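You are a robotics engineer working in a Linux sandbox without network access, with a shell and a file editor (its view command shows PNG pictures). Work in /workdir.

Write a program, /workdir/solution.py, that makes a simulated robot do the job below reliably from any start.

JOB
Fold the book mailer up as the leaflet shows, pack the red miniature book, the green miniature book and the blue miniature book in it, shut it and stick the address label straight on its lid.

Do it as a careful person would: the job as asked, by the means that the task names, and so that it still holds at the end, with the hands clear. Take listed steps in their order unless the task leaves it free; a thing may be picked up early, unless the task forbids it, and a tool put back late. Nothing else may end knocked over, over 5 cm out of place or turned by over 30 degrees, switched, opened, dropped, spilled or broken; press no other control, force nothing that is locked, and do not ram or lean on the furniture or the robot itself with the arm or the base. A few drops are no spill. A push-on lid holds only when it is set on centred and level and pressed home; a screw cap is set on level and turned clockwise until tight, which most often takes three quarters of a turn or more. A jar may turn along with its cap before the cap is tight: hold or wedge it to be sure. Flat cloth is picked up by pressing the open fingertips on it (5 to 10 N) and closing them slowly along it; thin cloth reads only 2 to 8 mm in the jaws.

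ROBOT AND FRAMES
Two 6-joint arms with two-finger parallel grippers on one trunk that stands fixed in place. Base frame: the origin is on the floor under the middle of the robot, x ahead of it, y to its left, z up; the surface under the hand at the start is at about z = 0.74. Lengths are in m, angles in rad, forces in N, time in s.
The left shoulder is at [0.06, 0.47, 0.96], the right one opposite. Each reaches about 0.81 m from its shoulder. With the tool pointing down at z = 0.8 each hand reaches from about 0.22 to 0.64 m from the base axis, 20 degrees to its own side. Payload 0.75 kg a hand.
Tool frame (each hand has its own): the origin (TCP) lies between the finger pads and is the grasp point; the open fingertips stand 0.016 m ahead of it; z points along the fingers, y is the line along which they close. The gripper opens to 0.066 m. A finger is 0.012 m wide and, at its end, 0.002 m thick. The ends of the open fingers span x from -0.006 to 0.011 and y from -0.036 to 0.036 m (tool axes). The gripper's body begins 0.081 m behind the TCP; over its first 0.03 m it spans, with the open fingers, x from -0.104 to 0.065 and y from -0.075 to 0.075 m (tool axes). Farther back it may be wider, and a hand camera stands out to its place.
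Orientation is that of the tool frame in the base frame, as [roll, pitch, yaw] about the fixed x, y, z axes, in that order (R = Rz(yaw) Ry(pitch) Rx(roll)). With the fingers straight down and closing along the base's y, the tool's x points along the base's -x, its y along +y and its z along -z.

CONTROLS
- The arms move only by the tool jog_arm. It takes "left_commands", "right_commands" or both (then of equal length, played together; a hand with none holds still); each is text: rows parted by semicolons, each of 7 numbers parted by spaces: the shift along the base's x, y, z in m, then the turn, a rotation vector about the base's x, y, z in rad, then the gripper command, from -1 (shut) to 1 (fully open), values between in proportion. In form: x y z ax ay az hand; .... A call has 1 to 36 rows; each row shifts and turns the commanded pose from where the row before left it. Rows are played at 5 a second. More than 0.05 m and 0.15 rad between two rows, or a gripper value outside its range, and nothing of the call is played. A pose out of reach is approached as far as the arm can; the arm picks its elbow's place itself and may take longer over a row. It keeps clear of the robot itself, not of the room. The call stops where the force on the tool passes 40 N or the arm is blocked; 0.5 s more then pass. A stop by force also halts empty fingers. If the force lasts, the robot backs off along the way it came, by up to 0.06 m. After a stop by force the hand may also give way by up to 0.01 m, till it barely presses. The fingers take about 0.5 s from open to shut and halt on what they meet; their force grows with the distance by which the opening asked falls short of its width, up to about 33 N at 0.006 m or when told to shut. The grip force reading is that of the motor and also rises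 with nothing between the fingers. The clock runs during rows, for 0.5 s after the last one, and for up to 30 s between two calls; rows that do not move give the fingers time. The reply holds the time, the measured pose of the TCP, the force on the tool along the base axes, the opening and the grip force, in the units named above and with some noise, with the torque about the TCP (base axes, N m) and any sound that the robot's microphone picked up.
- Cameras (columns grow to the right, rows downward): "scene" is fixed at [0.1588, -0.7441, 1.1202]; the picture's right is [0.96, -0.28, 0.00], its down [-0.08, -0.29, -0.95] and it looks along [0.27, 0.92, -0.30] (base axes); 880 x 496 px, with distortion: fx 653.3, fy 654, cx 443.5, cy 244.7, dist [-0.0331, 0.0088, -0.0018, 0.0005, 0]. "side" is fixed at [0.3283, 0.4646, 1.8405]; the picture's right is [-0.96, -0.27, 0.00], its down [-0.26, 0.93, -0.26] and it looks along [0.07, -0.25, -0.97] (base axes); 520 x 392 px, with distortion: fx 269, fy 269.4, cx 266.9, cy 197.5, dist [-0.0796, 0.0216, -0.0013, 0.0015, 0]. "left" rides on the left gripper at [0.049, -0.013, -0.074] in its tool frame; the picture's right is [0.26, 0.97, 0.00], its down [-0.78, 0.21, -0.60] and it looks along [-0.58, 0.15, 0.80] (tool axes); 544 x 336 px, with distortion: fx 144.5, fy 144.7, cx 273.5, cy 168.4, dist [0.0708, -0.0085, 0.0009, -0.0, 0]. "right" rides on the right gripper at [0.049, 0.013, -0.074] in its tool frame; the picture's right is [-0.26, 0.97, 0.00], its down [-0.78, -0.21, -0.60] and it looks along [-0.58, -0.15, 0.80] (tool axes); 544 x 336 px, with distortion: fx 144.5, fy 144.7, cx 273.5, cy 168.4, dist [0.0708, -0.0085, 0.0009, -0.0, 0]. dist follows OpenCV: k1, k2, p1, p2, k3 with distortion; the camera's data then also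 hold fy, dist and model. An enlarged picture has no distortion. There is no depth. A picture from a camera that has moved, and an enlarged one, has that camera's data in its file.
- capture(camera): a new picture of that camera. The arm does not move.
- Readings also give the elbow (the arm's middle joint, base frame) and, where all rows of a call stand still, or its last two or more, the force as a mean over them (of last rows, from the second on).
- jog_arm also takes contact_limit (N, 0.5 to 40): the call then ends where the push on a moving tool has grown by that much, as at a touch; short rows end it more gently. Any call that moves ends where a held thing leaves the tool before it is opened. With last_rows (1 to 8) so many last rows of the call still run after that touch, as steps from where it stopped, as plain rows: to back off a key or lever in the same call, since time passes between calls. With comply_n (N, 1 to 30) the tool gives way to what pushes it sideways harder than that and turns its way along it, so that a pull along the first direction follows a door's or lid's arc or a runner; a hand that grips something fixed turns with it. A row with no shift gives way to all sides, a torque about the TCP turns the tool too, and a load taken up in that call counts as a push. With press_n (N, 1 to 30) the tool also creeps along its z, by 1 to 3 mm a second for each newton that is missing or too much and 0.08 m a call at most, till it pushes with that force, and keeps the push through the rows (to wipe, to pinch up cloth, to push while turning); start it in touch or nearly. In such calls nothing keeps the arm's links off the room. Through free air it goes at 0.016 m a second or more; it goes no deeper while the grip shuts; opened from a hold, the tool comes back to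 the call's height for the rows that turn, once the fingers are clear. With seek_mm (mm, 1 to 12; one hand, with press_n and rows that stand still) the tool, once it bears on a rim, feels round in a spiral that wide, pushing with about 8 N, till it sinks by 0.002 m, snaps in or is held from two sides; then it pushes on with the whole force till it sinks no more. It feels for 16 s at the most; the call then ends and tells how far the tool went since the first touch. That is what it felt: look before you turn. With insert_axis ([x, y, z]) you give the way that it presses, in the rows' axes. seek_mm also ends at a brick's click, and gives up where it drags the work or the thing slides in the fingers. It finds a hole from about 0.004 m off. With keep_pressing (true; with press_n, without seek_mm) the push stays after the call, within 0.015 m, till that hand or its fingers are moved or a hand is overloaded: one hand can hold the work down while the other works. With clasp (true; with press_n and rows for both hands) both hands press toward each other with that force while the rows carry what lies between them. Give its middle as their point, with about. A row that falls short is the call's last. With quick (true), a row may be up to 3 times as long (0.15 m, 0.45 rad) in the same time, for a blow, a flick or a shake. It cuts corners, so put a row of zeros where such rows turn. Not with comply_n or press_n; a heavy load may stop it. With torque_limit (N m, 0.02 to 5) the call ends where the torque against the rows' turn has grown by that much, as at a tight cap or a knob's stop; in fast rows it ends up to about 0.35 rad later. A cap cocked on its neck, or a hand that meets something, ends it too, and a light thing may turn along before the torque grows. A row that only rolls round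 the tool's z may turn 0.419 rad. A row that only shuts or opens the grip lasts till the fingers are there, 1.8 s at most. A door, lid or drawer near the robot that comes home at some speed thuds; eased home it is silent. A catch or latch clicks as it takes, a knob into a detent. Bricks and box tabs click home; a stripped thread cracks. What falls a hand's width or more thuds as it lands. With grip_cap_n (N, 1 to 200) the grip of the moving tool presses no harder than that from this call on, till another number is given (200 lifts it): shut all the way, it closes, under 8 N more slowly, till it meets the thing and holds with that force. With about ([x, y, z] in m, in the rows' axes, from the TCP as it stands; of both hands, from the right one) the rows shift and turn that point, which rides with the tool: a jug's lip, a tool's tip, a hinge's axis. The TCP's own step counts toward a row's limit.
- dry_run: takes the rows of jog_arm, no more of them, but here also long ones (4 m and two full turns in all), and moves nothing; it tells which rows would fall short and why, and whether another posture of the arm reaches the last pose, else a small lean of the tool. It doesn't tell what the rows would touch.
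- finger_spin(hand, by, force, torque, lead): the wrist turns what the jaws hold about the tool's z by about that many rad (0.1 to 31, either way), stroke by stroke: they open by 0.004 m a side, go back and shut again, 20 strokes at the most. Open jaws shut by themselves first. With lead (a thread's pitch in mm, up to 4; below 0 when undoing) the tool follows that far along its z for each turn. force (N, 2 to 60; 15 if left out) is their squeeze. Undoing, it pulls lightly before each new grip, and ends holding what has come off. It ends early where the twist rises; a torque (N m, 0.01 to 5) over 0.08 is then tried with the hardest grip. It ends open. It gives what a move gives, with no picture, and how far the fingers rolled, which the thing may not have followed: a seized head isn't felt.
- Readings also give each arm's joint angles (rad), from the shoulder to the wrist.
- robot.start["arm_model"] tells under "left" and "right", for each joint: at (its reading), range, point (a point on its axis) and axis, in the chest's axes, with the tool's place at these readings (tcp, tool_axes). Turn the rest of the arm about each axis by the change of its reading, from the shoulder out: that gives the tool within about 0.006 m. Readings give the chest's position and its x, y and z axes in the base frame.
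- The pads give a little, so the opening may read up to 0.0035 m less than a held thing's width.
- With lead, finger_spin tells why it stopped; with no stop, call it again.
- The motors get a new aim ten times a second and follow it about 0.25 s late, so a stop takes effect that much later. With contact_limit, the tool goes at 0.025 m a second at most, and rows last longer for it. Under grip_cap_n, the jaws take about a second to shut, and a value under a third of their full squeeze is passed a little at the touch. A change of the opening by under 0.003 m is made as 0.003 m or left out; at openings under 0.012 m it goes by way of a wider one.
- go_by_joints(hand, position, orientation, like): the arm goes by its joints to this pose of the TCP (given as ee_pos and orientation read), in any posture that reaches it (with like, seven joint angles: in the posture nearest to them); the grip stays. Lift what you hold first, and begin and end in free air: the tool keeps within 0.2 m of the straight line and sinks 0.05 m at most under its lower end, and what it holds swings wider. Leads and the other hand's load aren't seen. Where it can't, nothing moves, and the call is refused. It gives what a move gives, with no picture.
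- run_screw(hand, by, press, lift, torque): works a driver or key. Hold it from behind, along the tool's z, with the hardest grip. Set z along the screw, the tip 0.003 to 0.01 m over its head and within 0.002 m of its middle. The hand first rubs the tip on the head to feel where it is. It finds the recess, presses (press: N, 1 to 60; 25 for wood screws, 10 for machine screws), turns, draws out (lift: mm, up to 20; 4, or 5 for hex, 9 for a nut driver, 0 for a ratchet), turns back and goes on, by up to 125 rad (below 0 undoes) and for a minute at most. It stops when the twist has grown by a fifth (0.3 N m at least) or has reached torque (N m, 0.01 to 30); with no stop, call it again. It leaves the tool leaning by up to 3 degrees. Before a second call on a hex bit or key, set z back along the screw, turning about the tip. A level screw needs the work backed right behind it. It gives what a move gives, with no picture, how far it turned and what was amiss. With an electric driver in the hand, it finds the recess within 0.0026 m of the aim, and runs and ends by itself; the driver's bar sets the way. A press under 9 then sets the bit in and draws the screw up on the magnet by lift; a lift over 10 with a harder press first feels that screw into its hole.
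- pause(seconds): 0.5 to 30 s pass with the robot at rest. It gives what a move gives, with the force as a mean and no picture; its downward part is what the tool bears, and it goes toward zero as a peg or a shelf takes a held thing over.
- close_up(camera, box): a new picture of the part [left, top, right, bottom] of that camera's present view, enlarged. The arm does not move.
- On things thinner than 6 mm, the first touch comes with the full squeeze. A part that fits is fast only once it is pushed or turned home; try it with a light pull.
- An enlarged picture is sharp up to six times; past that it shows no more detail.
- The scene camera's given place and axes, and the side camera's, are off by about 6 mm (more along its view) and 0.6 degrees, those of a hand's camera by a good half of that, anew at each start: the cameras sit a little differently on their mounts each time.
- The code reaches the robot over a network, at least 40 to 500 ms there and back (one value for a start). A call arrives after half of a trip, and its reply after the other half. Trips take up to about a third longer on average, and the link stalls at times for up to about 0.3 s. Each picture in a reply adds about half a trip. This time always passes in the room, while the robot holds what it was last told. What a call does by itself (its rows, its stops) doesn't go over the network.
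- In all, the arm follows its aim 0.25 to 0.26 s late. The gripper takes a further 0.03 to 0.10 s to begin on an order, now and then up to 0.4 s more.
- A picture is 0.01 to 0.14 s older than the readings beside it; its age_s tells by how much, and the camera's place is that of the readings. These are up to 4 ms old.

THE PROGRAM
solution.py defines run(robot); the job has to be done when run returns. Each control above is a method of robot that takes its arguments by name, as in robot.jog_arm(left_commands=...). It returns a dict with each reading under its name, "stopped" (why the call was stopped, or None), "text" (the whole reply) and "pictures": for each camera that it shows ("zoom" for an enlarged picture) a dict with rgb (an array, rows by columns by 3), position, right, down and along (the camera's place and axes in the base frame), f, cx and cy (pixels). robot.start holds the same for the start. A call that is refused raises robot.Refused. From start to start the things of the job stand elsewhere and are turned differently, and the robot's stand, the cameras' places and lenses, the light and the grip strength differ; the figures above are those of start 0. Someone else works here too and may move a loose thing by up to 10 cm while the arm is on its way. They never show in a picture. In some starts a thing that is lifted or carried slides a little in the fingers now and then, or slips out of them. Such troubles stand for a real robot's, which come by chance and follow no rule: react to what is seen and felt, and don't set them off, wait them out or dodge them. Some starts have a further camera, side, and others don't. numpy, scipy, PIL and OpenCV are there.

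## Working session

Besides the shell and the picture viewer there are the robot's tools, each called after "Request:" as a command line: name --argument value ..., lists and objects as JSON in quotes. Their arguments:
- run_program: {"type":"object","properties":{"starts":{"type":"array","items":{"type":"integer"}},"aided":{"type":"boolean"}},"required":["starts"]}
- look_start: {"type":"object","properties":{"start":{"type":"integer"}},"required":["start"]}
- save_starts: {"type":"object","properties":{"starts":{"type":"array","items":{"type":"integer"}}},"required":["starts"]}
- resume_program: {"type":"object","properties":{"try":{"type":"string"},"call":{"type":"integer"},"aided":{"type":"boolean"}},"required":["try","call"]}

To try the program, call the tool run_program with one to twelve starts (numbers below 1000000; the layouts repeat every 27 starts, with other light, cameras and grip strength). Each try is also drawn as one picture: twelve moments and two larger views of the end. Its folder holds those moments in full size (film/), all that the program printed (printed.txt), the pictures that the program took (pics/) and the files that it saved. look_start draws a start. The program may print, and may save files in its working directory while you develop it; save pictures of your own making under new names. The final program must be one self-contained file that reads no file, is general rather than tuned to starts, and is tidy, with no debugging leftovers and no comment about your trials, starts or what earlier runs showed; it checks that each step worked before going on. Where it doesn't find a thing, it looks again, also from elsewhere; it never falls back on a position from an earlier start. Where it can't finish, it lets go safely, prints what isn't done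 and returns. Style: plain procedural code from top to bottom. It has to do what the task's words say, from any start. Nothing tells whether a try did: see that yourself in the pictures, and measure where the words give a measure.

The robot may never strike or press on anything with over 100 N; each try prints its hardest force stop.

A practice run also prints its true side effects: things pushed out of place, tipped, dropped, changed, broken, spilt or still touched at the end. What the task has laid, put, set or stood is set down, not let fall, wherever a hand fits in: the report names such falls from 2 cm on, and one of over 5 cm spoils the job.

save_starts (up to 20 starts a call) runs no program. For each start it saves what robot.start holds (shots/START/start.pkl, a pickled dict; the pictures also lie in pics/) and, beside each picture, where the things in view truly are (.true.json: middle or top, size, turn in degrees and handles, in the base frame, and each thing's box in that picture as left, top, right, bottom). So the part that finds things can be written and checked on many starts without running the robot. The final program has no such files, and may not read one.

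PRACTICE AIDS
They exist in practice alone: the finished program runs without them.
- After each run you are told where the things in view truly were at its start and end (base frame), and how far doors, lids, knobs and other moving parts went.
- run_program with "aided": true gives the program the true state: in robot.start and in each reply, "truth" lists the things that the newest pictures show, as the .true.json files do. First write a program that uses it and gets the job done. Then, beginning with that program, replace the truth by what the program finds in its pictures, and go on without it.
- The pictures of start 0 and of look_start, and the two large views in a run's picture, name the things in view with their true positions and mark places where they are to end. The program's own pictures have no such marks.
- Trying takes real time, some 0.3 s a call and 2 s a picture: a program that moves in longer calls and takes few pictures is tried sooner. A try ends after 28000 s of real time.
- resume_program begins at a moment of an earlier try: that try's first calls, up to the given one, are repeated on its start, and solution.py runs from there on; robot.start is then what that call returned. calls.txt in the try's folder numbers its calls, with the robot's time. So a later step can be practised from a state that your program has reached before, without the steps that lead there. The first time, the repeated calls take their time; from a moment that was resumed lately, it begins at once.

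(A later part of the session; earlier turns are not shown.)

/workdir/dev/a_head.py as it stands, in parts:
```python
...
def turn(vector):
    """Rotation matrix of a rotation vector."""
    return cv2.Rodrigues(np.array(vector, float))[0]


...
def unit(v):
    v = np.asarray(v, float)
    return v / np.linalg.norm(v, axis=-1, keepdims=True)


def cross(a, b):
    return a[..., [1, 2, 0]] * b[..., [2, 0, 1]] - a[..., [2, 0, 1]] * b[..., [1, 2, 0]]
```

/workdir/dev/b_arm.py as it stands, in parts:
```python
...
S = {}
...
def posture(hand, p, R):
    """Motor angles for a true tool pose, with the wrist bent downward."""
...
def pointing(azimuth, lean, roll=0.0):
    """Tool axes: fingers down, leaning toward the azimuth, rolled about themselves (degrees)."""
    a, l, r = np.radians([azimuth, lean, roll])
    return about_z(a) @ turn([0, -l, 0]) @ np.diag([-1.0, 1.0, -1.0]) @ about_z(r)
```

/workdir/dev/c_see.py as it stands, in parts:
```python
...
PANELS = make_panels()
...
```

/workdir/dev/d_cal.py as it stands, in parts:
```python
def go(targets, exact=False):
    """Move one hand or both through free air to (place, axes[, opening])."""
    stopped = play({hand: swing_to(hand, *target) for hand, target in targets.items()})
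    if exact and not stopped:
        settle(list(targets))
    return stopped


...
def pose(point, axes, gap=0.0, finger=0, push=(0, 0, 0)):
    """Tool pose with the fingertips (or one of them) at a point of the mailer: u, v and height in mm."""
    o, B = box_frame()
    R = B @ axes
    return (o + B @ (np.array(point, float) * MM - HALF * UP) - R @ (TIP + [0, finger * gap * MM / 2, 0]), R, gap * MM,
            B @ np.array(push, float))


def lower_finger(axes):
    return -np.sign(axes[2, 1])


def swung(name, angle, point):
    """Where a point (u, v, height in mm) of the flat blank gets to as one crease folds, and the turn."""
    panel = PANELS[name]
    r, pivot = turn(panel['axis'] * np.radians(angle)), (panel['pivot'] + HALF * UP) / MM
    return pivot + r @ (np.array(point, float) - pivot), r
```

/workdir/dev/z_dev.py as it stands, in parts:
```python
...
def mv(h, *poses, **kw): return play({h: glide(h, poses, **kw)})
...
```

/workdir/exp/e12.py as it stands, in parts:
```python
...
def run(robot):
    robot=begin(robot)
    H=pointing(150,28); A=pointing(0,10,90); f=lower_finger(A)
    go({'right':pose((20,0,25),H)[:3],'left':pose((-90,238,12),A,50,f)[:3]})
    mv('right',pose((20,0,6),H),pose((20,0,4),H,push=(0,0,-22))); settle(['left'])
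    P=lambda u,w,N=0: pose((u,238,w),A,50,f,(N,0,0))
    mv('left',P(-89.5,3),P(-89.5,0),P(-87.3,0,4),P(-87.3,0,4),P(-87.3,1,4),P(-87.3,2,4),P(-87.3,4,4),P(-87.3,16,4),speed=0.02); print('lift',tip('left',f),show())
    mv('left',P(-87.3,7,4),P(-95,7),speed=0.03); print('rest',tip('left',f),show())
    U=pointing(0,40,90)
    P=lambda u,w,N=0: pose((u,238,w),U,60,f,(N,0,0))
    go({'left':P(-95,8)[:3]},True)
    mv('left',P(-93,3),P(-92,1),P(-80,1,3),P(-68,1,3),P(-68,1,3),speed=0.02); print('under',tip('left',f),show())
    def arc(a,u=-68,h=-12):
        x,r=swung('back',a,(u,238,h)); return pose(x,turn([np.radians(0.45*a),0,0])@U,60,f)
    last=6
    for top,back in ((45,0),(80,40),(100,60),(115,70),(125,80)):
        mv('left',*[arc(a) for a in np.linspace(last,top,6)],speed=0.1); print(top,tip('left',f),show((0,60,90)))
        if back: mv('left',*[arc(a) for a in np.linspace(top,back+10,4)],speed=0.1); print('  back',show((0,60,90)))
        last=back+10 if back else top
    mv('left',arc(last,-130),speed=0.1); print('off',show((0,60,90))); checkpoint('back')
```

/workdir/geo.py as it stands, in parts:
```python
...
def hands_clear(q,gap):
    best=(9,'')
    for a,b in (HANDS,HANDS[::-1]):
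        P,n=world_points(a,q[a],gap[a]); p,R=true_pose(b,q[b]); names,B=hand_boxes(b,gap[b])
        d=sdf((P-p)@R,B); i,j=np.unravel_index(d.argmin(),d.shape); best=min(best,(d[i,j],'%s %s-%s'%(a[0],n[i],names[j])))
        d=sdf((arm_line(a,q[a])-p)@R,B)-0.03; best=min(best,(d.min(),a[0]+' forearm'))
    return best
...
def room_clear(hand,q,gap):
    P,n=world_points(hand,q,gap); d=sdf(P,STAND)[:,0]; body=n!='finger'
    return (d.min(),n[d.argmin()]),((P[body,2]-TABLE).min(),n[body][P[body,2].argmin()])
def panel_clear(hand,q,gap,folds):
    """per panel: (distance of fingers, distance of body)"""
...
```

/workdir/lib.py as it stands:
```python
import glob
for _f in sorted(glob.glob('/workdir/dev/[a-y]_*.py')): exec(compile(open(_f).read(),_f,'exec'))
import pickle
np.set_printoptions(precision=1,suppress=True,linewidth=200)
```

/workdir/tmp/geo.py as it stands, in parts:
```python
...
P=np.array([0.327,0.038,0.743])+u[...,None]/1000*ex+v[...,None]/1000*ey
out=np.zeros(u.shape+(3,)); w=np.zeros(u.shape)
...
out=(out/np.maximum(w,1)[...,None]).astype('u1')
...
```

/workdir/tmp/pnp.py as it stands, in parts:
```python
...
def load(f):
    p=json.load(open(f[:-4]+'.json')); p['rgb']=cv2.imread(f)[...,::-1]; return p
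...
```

View /workdir/tmp/a.png

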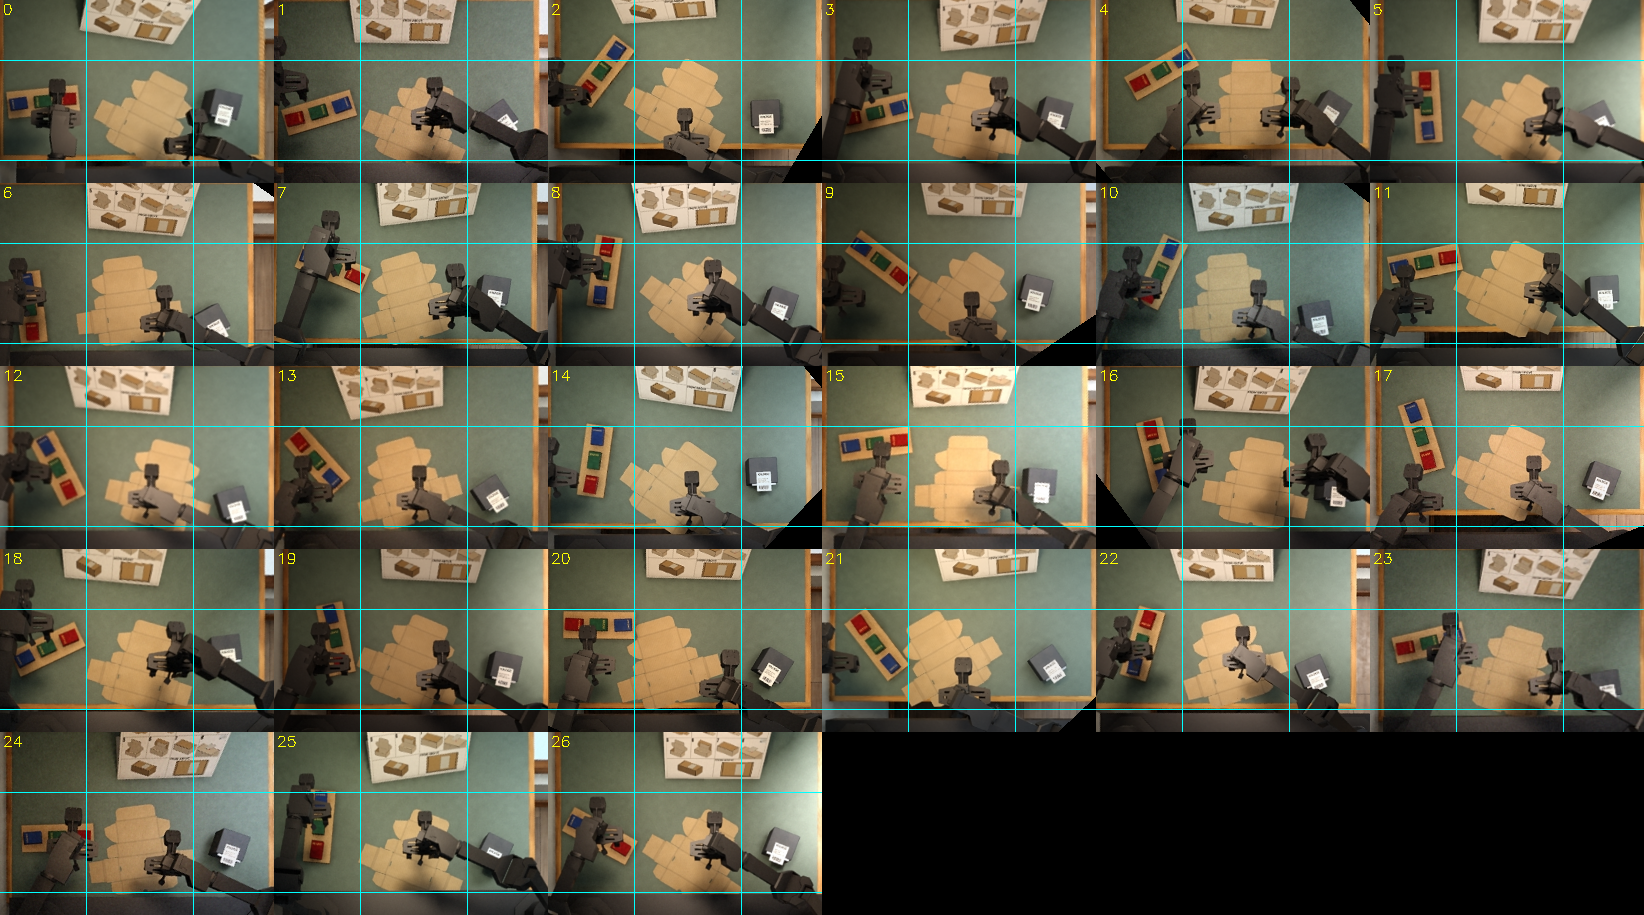

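```bash
cd /workdir && cat >> geo.py <<'E'
def reach(hand,t):
    p,R=t[:2]; d=np.linalg.norm(p-0.2*R[:,2]-S['model'][hand]['point'][1])
    try: q=np.degrees(posture(hand,p,R)).round().astype(int).tolist()
    except Trouble: q=None
    return '%.3f %s'%(d,q)
E
echo "exec(open('/workdir/geo.py').read())" >> lib.py
python3 - <<'E'
s=open('exp/e12.py').read()
s=s.replace("pose((-90,238,12),A,50,f)","pose((-149,174,12),A,50,f)").replace("P=lambda u,w,N=0: pose((u,238,w),A,50,f,(N,0,0))","P=lambda u,w,N=0: pose((u-58.7,174,w),A,50,f,(N,-0.3*N,0))")
s=s.replace("go({'left':P(-95,8)[:3]},True)","mv('left',pose((-154,174,20),A,50,f),speed=0.1); go({'left':P(-95,12)[:3]},True)")
open('exp/e12.py','w').write(s)
E
python3 - <<'E'
exec(open('lib.py').read())
S.update(pickle.load(open('runs/008_start15/ck_cal.pkl','rb')))
for roll in (90,-90):
    A=pointing(0,10,roll); f=lower_finger(A); print(roll,reach('left',pose((-146,174,0),A,50,f)))
    U=pointing(0,40,roll)
    for a in (0,30,60,90,120):
        x,r=swung('back',a,(-68,238,-12)); print('  ',a,reach('left',pose(x,turn([np.radians(0.45*a),0,0])@U,60,f)))
E
```

```text
90 0.527 [31, 49, 73, 12, 52, -151]
   0 0.573 None
   30 0.518 None
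   60 0.439 [35, 22, 100, 55, 21, 166]
   90 0.349 [48, 6, 122, 127, 1, 93]
   120 0.271 [69, 4, 139, -136, 29, 2]
-90 0.533 [31, 50, 70, 12, 53, 29]
   0 0.579 [25, 65, 48, 46, 54, 7]
   30 0.524 [28, 43, 73, 48, 40, -2]
   60 0.445 [35, 22, 98, 53, 22, -12]
   90 0.354 [47, 6, 121, 108, 2, -68]
   120 0.274 None
```

```bash
cd /workdir && cat >> dev/d_cal.py <<'E'
def facing(along, closing):
    """Tool axes with the fingers along one direction and closing as nearly as possible along another."""
    z = unit(along)
    x = unit(cross(np.asarray(closing, float), z))
    return np.array([x, cross(z, x), z]).T


E
python3 - <<'E'
s=open('exp/e12.py').read()
s=s.replace("pointing(0,10,90)","pointing(0,10,-90)").replace("pointing(0,40,90)","pointing(0,40,-90)").replace("238","232")
s=s.replace("return pose(x,turn([np.radians(0.45*a),0,0])@U,60,f)","return pose(x,facing(U[:,2],-f*r[:,2]),60,f)").replace("def arc(a,u=-68,h=-12):","def arc(a,u=-66):\n        h=-14*max(0,1-a/70)-5*min(1,a/90)")
open('exp/e12.py','w').write(s)
E
python3 - <<'E'
exec(open('lib.py').read())
S.update(pickle.load(open('runs/008_start15/ck_cal.pkl','rb')))
U=pointing(0,40,-90); f=lower_finger(U); qr=posture('right',*pose((20,0,4),pointing(150,28))[:2]); print(np.degrees(qr))
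for a in (5,30,60,90,110,125):
    h=-14*max(0,1-a/70)-5*min(1,a/90)
    x,r=swung('back',a,(-66,232,h)); t=pose(x,facing(U[:,2],-f*r[:,2]),60,f); q=posture('left',*t[:2])
    c=panel_clear('left',q,0.06,{'back':a}); c2=panel_clear('right',qr,0,{'back':a})
    print(a,reach('left',t),{k:np.round(np.array(v)*1000).tolist() for k,v in c.items() if min(v)<0.015},hands_clear({'left':q,'right':qr},{'left':.06,'right':0}),{k:np.round(np.array(v)*1000).tolist() for k,v in c2.items() if min(v)<0.015 and k!='base'})
E
```

```text
[60.  42.  91.5 -1.4 19.5 -0.2]
5 0.571 [26, 61, 53, 47, 53, -1] {'lid': [7.0, 62.0], 'tuck': [-1.0, 63.0], 'left wing': [13.0, 45.0]} (np.float64(0.15161961291652634), 'l plate-mount') {}
30 0.538 [27, 46, 68, 46, 52, -34] {'tuck': [-1.0, 60.0]} (np.float64(0.10519430883072346), 'r mount-f-15') {}
60 0.478 [30, 27, 89, 47, 49, -60] {'tuck': [-1.0, 57.0]} (np.float64(0.05659256660636171), 'r mount-f-10') {}
90 0.405 [37, 12, 109, 50, 42, -80] {'tuck': [5.0, 58.0]} (np.float64(0.03493942685608526), 'r mount-f-10') {'lid': [28.0, -1.0], 'tuck': [77.0, 6.0], 'right wing': [53.0, 4.0]}
110 0.352 [42, 5, 121, 54, 34, -95] {'tuck': [5.0, 62.0]} (np.float64(0.030821557810816594), 'r mount-f10') {'back': [7.0, 17.0], 'lid': [0.0, -1.0], 'tuck': [59.0, -1.0], 'right wing': [31.0, 4.0]}
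125 0.314 [47, 3, 130, 62, 28, -113] {'lid': [15.0, 85.0], 'tuck': [5.0, 64.0]} (np.float64(0.052329900653586225), 'r mount-f12') {'back': [-0.0, 25.0], 'lid': [-1.0, -0.0], 'tuck': [41.0, 0.0], 'right wing': [10.0, -0.0]}
```

```bash
cd /workdir && cat >> geo.py <<'E'
def search(hand,gen,score,n=400,top=6,seed=0):
    rng=np.random.default_rng(seed); out=[]
    def ev(x):
        t=gen(*x)
        try: q=posture(hand,*t[:2])
        except Trouble: return None
        if np.linalg.norm(t[0]-0.2*t[1][:,2]-S['model'][hand]['point'][1])>0.585 or q[4]<0.3 or abs(q[5])>2.8: return None
        a,b=room_clear(hand,q,t[2]); return min(score(q,t[2]),a[0]-0.012,b[0]+0.01),q
    lo,hi=np.array(gen.range,float).T
    for i in range(n):
        x=rng.uniform(lo,hi) if i<n*.6 or not out else np.clip(sorted(out,key=lambda o:-o[0])[rng.integers(min(5,len(out)))][1]+rng.normal(size=len(lo))*(hi-lo)*.07,lo,hi)
        r=ev(x.round())
        if r: out.append((r[0],x.round(),r[1]))
    for s,x,q in sorted(out,key=lambda o:-o[0])[:top]: print('%.0f'%(s*1000),x.astype(int).tolist(),np.degrees(q).round().astype(int).tolist())
def clear_of(hand,q,gap,foldsets,skip=('base',)):
    return min(min(v) for f in foldsets for k,v in panel_clear(hand,q,gap,f).items() if k not in skip and (f.get(k) or f.get(PANELS[k]['parent']) or k in('tuck','left wing','right wing') and f.get('back')))
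E
python3 - <<'E'
exec(open('lib.py').read())
S.update(pickle.load(open('runs/008_start15/ck_cal.pkl','rb')))
S['box']=np.array([.335,.04,-np.pi/2])
def gen(u,v,az,lean,roll): return pose((u,v,4),pointing(az,lean,roll))
gen.range=[(20,85),(-25,-15),(90,200),(15,48),(-180,180)]
search('right',gen,lambda q,g: clear_of('right',q,g,[{'back':90},{'back':112,'lid':-12}]),300)
E
```

```text
14 [45, -21, 144, 47, 99] [63, 39, 114, -160, 21, -96]
14 [43, -22, 146, 46, 98] [63, 38, 113, -164, 19, -95]
14 [42, -16, 136, 44, 98] [66, 39, 110, -128, 18, -120]
14 [43, -21, 146, 47, 94] [63, 39, 114, -165, 20, -98]
13 [41, -16, 135, 43, 93] [66, 39, 109, -121, 17, -131]
13 [37, -17, 138, 46, 109] [66, 40, 110, -138, 20, -101]
```

```bash
cd /workdir && ls -la . dev exp
```

```text
.:
total 104
drwxr-xr-x  9 agent agent  4096 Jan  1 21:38 .
drwxr-xr-x 22 root  root   4096 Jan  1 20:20 ..
-rw-r--r--  1 agent agent   484 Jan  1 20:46 build.py
drwxr-xr-x  2 agent agent  4096 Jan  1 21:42 dev
drwxr-xr-x  2 agent agent  4096 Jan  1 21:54 exp
-rw-r--r--  1 agent agent  5728 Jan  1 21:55 geo.py
-rwxr-xr-x  1 agent agent   186 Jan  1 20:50 last.sh
-rw-r--r--  1 agent agent   221 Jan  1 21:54 lib.py
-rw-r--r--  1 agent agent  2390 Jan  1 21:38 mock.py
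-rw-r--r--  1 agent agent   620 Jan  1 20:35 mont.py
drwxr-xr-x  2 agent agent  4096 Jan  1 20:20 pics
drwxr-xr-x 23 agent agent  4096 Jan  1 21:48 runs
drwxr-xr-x 29 agent agent  4096 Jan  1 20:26 shots
-rw-r--r--  1 agent agent 35715 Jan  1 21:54 solution.py
drwxr-xr-x  3 agent agent  4096 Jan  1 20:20 start0
drwxr-xr-x  2 agent agent  4096 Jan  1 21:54 tmp

dev:
total 52
drwxr-xr-x 2 agent agent  4096 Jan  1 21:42 .
drwxr-xr-x 9 agent agent  4096 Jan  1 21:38 ..
-rw-r--r-- 1 agent agent   805 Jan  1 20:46 a_head.py
-rw-r--r-- 1 agent agent 10648 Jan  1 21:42 b_arm.py
-rw-r--r-- 1 agent agent  1228 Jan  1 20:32 base0.py
-rw-r--r-- 1 agent agent 11900 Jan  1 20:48 c_see.py
-rw-r--r-- 1 agent agent  3051 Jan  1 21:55 d_cal.py
-rw-r--r-- 1 agent agent  2991 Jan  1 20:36 model.py
-rw-r--r-- 1 agent agent  3742 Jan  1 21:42 z_dev.py

exp:
total 56
drwxr-xr-x 2 agent agent 4096 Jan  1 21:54 .
drwxr-xr-x 9 agent agent 4096 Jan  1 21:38 ..
-rw-r--r-- 1 agent agent 1070 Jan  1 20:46 e1.py
-rw-r--r-- 1 agent agent 1099 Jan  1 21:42 e10.py
-rw-r--r-- 1 agent agent 1738 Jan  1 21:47 e11.py
-rw-r--r-- 1 agent agent 1596 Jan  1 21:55 e12.py
-rw-r--r-- 1 agent agent  838 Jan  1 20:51 e2.py
-rw-r--r-- 1 agent agent  910 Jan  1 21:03 e3.py
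-rw-r--r-- 1 agent agent 1268 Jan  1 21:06 e4.py
-rw-r--r-- 1 agent agent 1030 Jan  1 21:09 e5.py
-rw-r--r-- 1 agent agent 2082 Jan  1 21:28 e6.py
-rw-r--r-- 1 agent agent  472 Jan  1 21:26 e7.py
-rw-r--r-- 1 agent agent 1645 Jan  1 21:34 e8.py
-rw-r--r-- 1 agent agent  844 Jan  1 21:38 e9.py
```

```bash
cd /workdir && cat dev/a_head.py dev/b_arm.py
```

```text
import numpy as np
import cv2
from scipy.ndimage import map_coordinates
from scipy.optimize import least_squares
from scipy.spatial.transform import Rotation

MM = 0.001
TABLE = 0.74
HANDS = ('left', 'right')
SIDE = {'left': -1, 'right': 1}
UP = np.array([0.0, 0.0, 1.0])


class Trouble(Exception):
    """A step that could not be completed."""


def turn(vector):
    """Rotation matrix of a rotation vector."""
    return cv2.Rodrigues(np.array(vector, float))[0]


def turn_of(matrix):
    return Rotation.from_matrix(matrix).as_rotvec()


def about_z(angle):
    return turn([0, 0, angle])


def unit(v):
    v = np.asarray(v, float)
    return v / np.linalg.norm(v, axis=-1, keepdims=True)


def cross(a, b):
    return a[..., [1, 2, 0]] * b[..., [2, 0, 1]] - a[..., [2, 0, 1]] * b[..., [1, 2, 0]]


# ---------------------------------------------------------------- arms

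JOINTS = [0, 1, 3, 4, 5, 6]
TIP = np.array([0.0035, 0.0, 0.017])
OPEN = 0.066
FRICTION = np.radians([0.22, 0.75, 0.5, 0.2, 0.25, 0.2])
SAG = np.radians([0.0, 0.125, 0.06, 0.2, 0.2, 0.0])
STIFFNESS = np.array([72.0, 235.0, 275.0, 45.0, 108.0, 10.0])
PIVOT = np.array([0.35, 0.0, TABLE])
FREE = np.zeros(3)
S = {}


def chain(hand, q):
    """Tool pose, joint points and joint axes that the motors' angles q stand for."""
    m = S['model'][hand]
    R, t, points, axes = np.eye(3), np.zeros(3), [], []
    for a, p, dq in zip(m['axis'], m['point'], q - m['at']):
        axes.append(R @ a)
        points.append(R @ p + t)
        r = turn(a * dq)
        t, R = t + R @ (p - r @ p), R @ r
    return R @ m['tcp'] + t, R @ m['tool'], np.array(points), np.array(axes)


def solve(hand, p, R, q):
    """Motor angles near q for a read pose; None where it is out of reach."""
    q = q.copy()
    for _ in range(60):
        P, Q, points, axes = chain(hand, q)
        e = np.r_[p - P, 0.2 * turn_of(R @ Q.T)]
        if np.abs(e).max() < 2e-6:
            return q
        J = np.c_[cross(axes, P - points), 0.2 * axes].T
        dq = np.linalg.solve(J.T @ J + 1e-7 * np.eye(6), J.T @ e)
        q += dq * min(1.0, 0.3 / np.abs(dq).max())
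    return None


def true_pose(hand, q, cal=None):
    """Tool pose at the motor angles q, corrected by the calibration."""
    cal = S['cal'][hand] if cal is None else cal
    p, R = chain(hand, q + cal[:6])[:2]
    B = turn(cal[9:12])
    return B @ (p - PIVOT) + PIVOT + cal[6:9], B @ R


def true_solve(hand, p, R, q):
    cal = S['cal'][hand]
    B = turn(cal[9:12])
    q = solve(hand, B.T @ (p - PIVOT - cal[6:9]) + PIVOT, B.T @ R, q + cal[:6])
    if q is None:
        return None
    q -= cal[:6]
    low, high = S['model'][hand]['range'].T
    return q if np.all((q > low + 0.03) & (q < high - 0.03)) else None


def weight_torque(hand, q):
    p, R, points, axes = chain(hand, q)
    masses = [(0.8, (points[1] + points[2]) / 2, 1), (0.85, points[3], 2), (0.25, points[4], 3),
              (0.7, p - 0.11 * R[:, 2] - 0.015 * R[:, 0], 5)]
    torque = np.zeros(6)
    for mass, centre, last in masses:
        torque[:last + 1] += (cross(centre - points, -9.8 * mass * UP) * axes).sum(1)[:last + 1]
    return torque


def take_readings(reply):
    S['reply'] = reply
    for hand in HANDS:
        p = np.array(reply[hand + '_ee_pos'])
        R = Rotation.from_euler('xyz', reply[hand + '_orientation']).as_matrix()
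        q = np.array(reply[hand + '_joint angles'])[JOINTS]
        fine = solve(hand, p, R, q)
        S['q'][hand] = fine if fine is not None and np.abs(fine - q).max() < 0.01 else q
        S['read'][hand] = (p, R)


def start_arms(robot):
    start = robot.start
    S.update(robot=robot, model={}, q={}, read={}, aim={}, command={}, way={}, trim={}, cal={}, grip={}, push={})
    for hand in HANDS:
        m = start['arm_model'][hand]
        U, _, V = np.linalg.svd(np.array(m['tool_axes']).T)
        chest = np.array(start['chest position']).round(3)
        S['model'][hand] = dict(axis=unit(np.array(m['axis'])[JOINTS]), point=np.array(m['point'])[JOINTS] + chest,
                                at=np.array(m['at'])[JOINTS], range=np.array(m['range'])[JOINTS],
                                tcp=np.array(m['tcp']) + chest, tool=U @ V)
        S['cal'][hand] = np.zeros(18)
        S['way'][hand] = np.zeros(6)
        S['trim'][hand] = np.zeros((2, 6))
        S['grip'][hand] = OPEN
        S['push'][hand] = FREE
    take_readings(start)


def jump(hand, q):
    """Go to the motor angles q by the joints, through free air."""
    p, R = chain(hand, q)[:2]
    like = np.zeros(7)
    like[JOINTS] = q
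    take_readings(S['robot'].go_by_joints(hand=hand, position=p.tolist(), like=like.tolist(),
                                          orientation=Rotation.from_matrix(R).as_euler('xyz').tolist()))
    S['command'][hand], S['aim'][hand] = (p, R), q.copy()
    S['way'][hand] = np.zeros(6)


def levers(hand, q):
    """Joint torques for each newton that the fingertips push with, along the base's axes."""
    p, R, points, axes = chain(hand, q)
    return cross(axes, p + R @ TIP - points)


def lead(hand, q, way, push):
    """How far the command has to lead the angles q against weight and friction, and to push."""
    trim = S['trim'][hand]
    return (-SAG * weight_torque(hand, q) + way * FRICTION + (trim[1] * (1 + way) + trim[0] * (1 - way)) / 2
            + levers(hand, q) @ push / STIFFNESS)


def felt(hand):
    """The push of the fingertips, reckoned from how far the joints lag behind their command."""
    q = S['q'][hand]
    command = solve(hand, *S['command'][hand], q)
    torque = (command - q - lead(hand, q, S['way'][hand], np.zeros(3))) * STIFFNESS
    noise = STIFFNESS * FRICTION
    return np.linalg.lstsq(levers(hand, q) / noise[:, None], torque / noise, rcond=None)[0]


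def play(tracks, **options):
    """Play rows of (motor angles, opening) for one hand or both; returns why it stopped, or None."""
    count = max(len(rows) for rows in tracks.values())
    for first in range(0, count, 36):
        commands = {}
        for hand, rows in tracks.items():
            text = []
            for k in range(first, min(count, first + 36)):
                q, gap, push = rows[min(k, len(rows) - 1)]
                step = q - S['aim'][hand]
                S['way'][hand] = np.clip(S['way'][hand] + step / np.radians(0.08), -1, 1)
                p, R = chain(hand, q + lead(hand, q, S['way'][hand], push))[:2]
                p0, R0 = S['command'][hand]
                shift, spin = p - p0, turn_of(R @ R0.T)
                part = 1 / max(1.0, np.linalg.norm(shift) / 0.049, np.linalg.norm(spin) / 0.149)
                shift, spin = (shift * part).round(6), (spin * part).round(6)
                text.append(' '.join('%.6f' % x for x in [*shift, *spin, 2 * gap / OPEN - 1]))
                S['command'][hand], S['aim'][hand], S['grip'][hand] = (p0 + shift, turn(spin) @ R0), q, gap
                S['push'][hand] = push
            commands[hand + '_commands'] = ';'.join(text)
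        reply = S['robot'].jog_arm(**commands, **options)
        take_readings(reply)
        short = [hand for hand in tracks if hand + ' hand out of reach' in reply['text']]
        if reply['stopped'] or short:
            why = reply['stopped'] or next(line for line in reply['text'].split('\n') if 'out of reach' in line)
            print('stopped:', why)
            for hand in (tracks if reply['stopped'] else short):
                jump_state(hand)
            return why
    return None


def jump_state(hand):
    S['command'][hand], S['aim'][hand] = S['read'][hand], S['q'][hand].copy()
    S['way'][hand], S['push'][hand] = np.zeros(6), FREE


def settle(hands, within=0.7 * MM, tries=3):
    """In free air: correct the commands until the hands stand where they were sent."""
    for attempt in range(tries + 1):
        late = {}
        for hand in hands:
            aim, q = S['aim'][hand], S['q'][hand]
            miss = aim - q
            for j in np.flatnonzero(np.abs(S['way'][hand]) > 0.99):
                S['trim'][hand][int(S['way'][hand][j] > 0), j] += np.clip(0.7 * miss[j], -0.006, 0.006)
            if np.linalg.norm(chain(hand, aim)[0] - chain(hand, q)[0]) > within and attempt < tries:
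                S['way'][hand] = np.where(np.abs(miss) > np.radians(0.06), np.sign(miss), S['way'][hand])
                late[hand] = [(aim, S['grip'][hand], FREE)] * 2
        if not late or play(late):
            return


def glide(hand, poses, speed=0.04, spin=0.5):
    """Rows that lead in straight lines through true tool poses (place, axes, opening, push), at speed m/s."""
    q = S['aim'][hand]
    p0, R0 = true_pose(hand, q)
    gap0, push0 = S['grip'][hand], S['push'][hand]
    rows = []
    for p, R, gap, push in poses:
        swing = turn_of(R @ R0.T)
        n = max(1, int(np.ceil(5 * max(np.linalg.norm(p - p0) / speed, np.linalg.norm(swing) / spin,
                                       np.linalg.norm(push - push0) / 30) - 0.01)))
        for f in np.arange(1, n + 1) / n:
            q = true_solve(hand, p0 + f * (p - p0), turn(f * swing) @ R0, q)
            if q is None:
                raise Trouble('the %s hand cannot reach %s' % (hand, np.round(p, 3)))
            rows.append((q, gap0 + f * (gap - gap0), push0 + f * (push - push0)))
        p0, R0, gap0, push0 = p, R, gap, push
    return rows


def posture(hand, p, R):
    """Motor angles for a true tool pose, with the wrist bent downward."""
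    shoulder = S['model'][hand]['point'][1]
    wrist = p - 0.2 * R[:, 2] - shoulder
    best = None
    for roll in (0.0, 1.3, -1.3):
        for twist in (0.0, 2.0, -2.0):
            seed = np.array([np.arctan2(wrist[1], wrist[0]) * SIDE[hand], 0.3, 1.4, roll, 1.0, twist])
            q = true_solve(hand, p, R, seed)
            if q is not None and q[4] > 0 and (best is None or abs(q[3]) < abs(best[3]) - 0.01):
                best = q
        if best is not None:
            return best
    raise Trouble('the %s hand cannot reach %s' % (hand, np.round(p, 3)))


def swing_to(hand, p, R, gap=None, push=None):
    """Rows through free air: the tool goes straight while the wrist's joints turn evenly."""
    q0, q1 = S['aim'][hand], posture(hand, p, R)
    gap = S['grip'][hand] if gap is None else gap
    p0 = true_pose(hand, q0)[0]
    fine = []
    for f in np.linspace(0, 1, 25):
        q = q0 + f * (q1 - q0)
        for _ in range(3):
            P, _, points, axes = chain(hand, q)
            J = cross(axes, P - points)[:3].T
            e = p0 + f * (p - p0) - true_pose(hand, q)[0]
            q[:3] += np.linalg.solve(J.T @ J + 1e-4 * np.eye(3), J.T @ e)
        fine.append(q)
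    fine = np.array(fine)
    poses = [chain(hand, q)[:2] for q in fine]
    cost = [max(np.linalg.norm(b[0] - a[0]) / 0.03, np.linalg.norm(turn_of(b[1] @ a[1].T)) / 0.125, np.abs(dq).max() / 0.2)
            for a, b, dq in zip(poses, poses[1:], np.diff(fine, axis=0))]
    run = np.r_[0, np.cumsum(cost)] + np.arange(25) * 1e-6
    n = int(np.ceil(run[-1]))
    marks = np.r_[np.arange(1, n) / n, 1 - 0.4 / n, 1 - 0.1 / n, 1] * run[-1]
    return [(np.array([np.interp(m, run, fine[:, j]) for j in range(6)]), gap, FREE) for m in marks]


def pointing(azimuth, lean, roll=0.0):
    """Tool axes: fingers down, leaning toward the azimuth, rolled about themselves (degrees)."""
    a, l, r = np.radians([azimuth, lean, roll])
    return about_z(a) @ turn([0, -l, 0]) @ np.diag([-1.0, 1.0, -1.0]) @ about_z(r)
```

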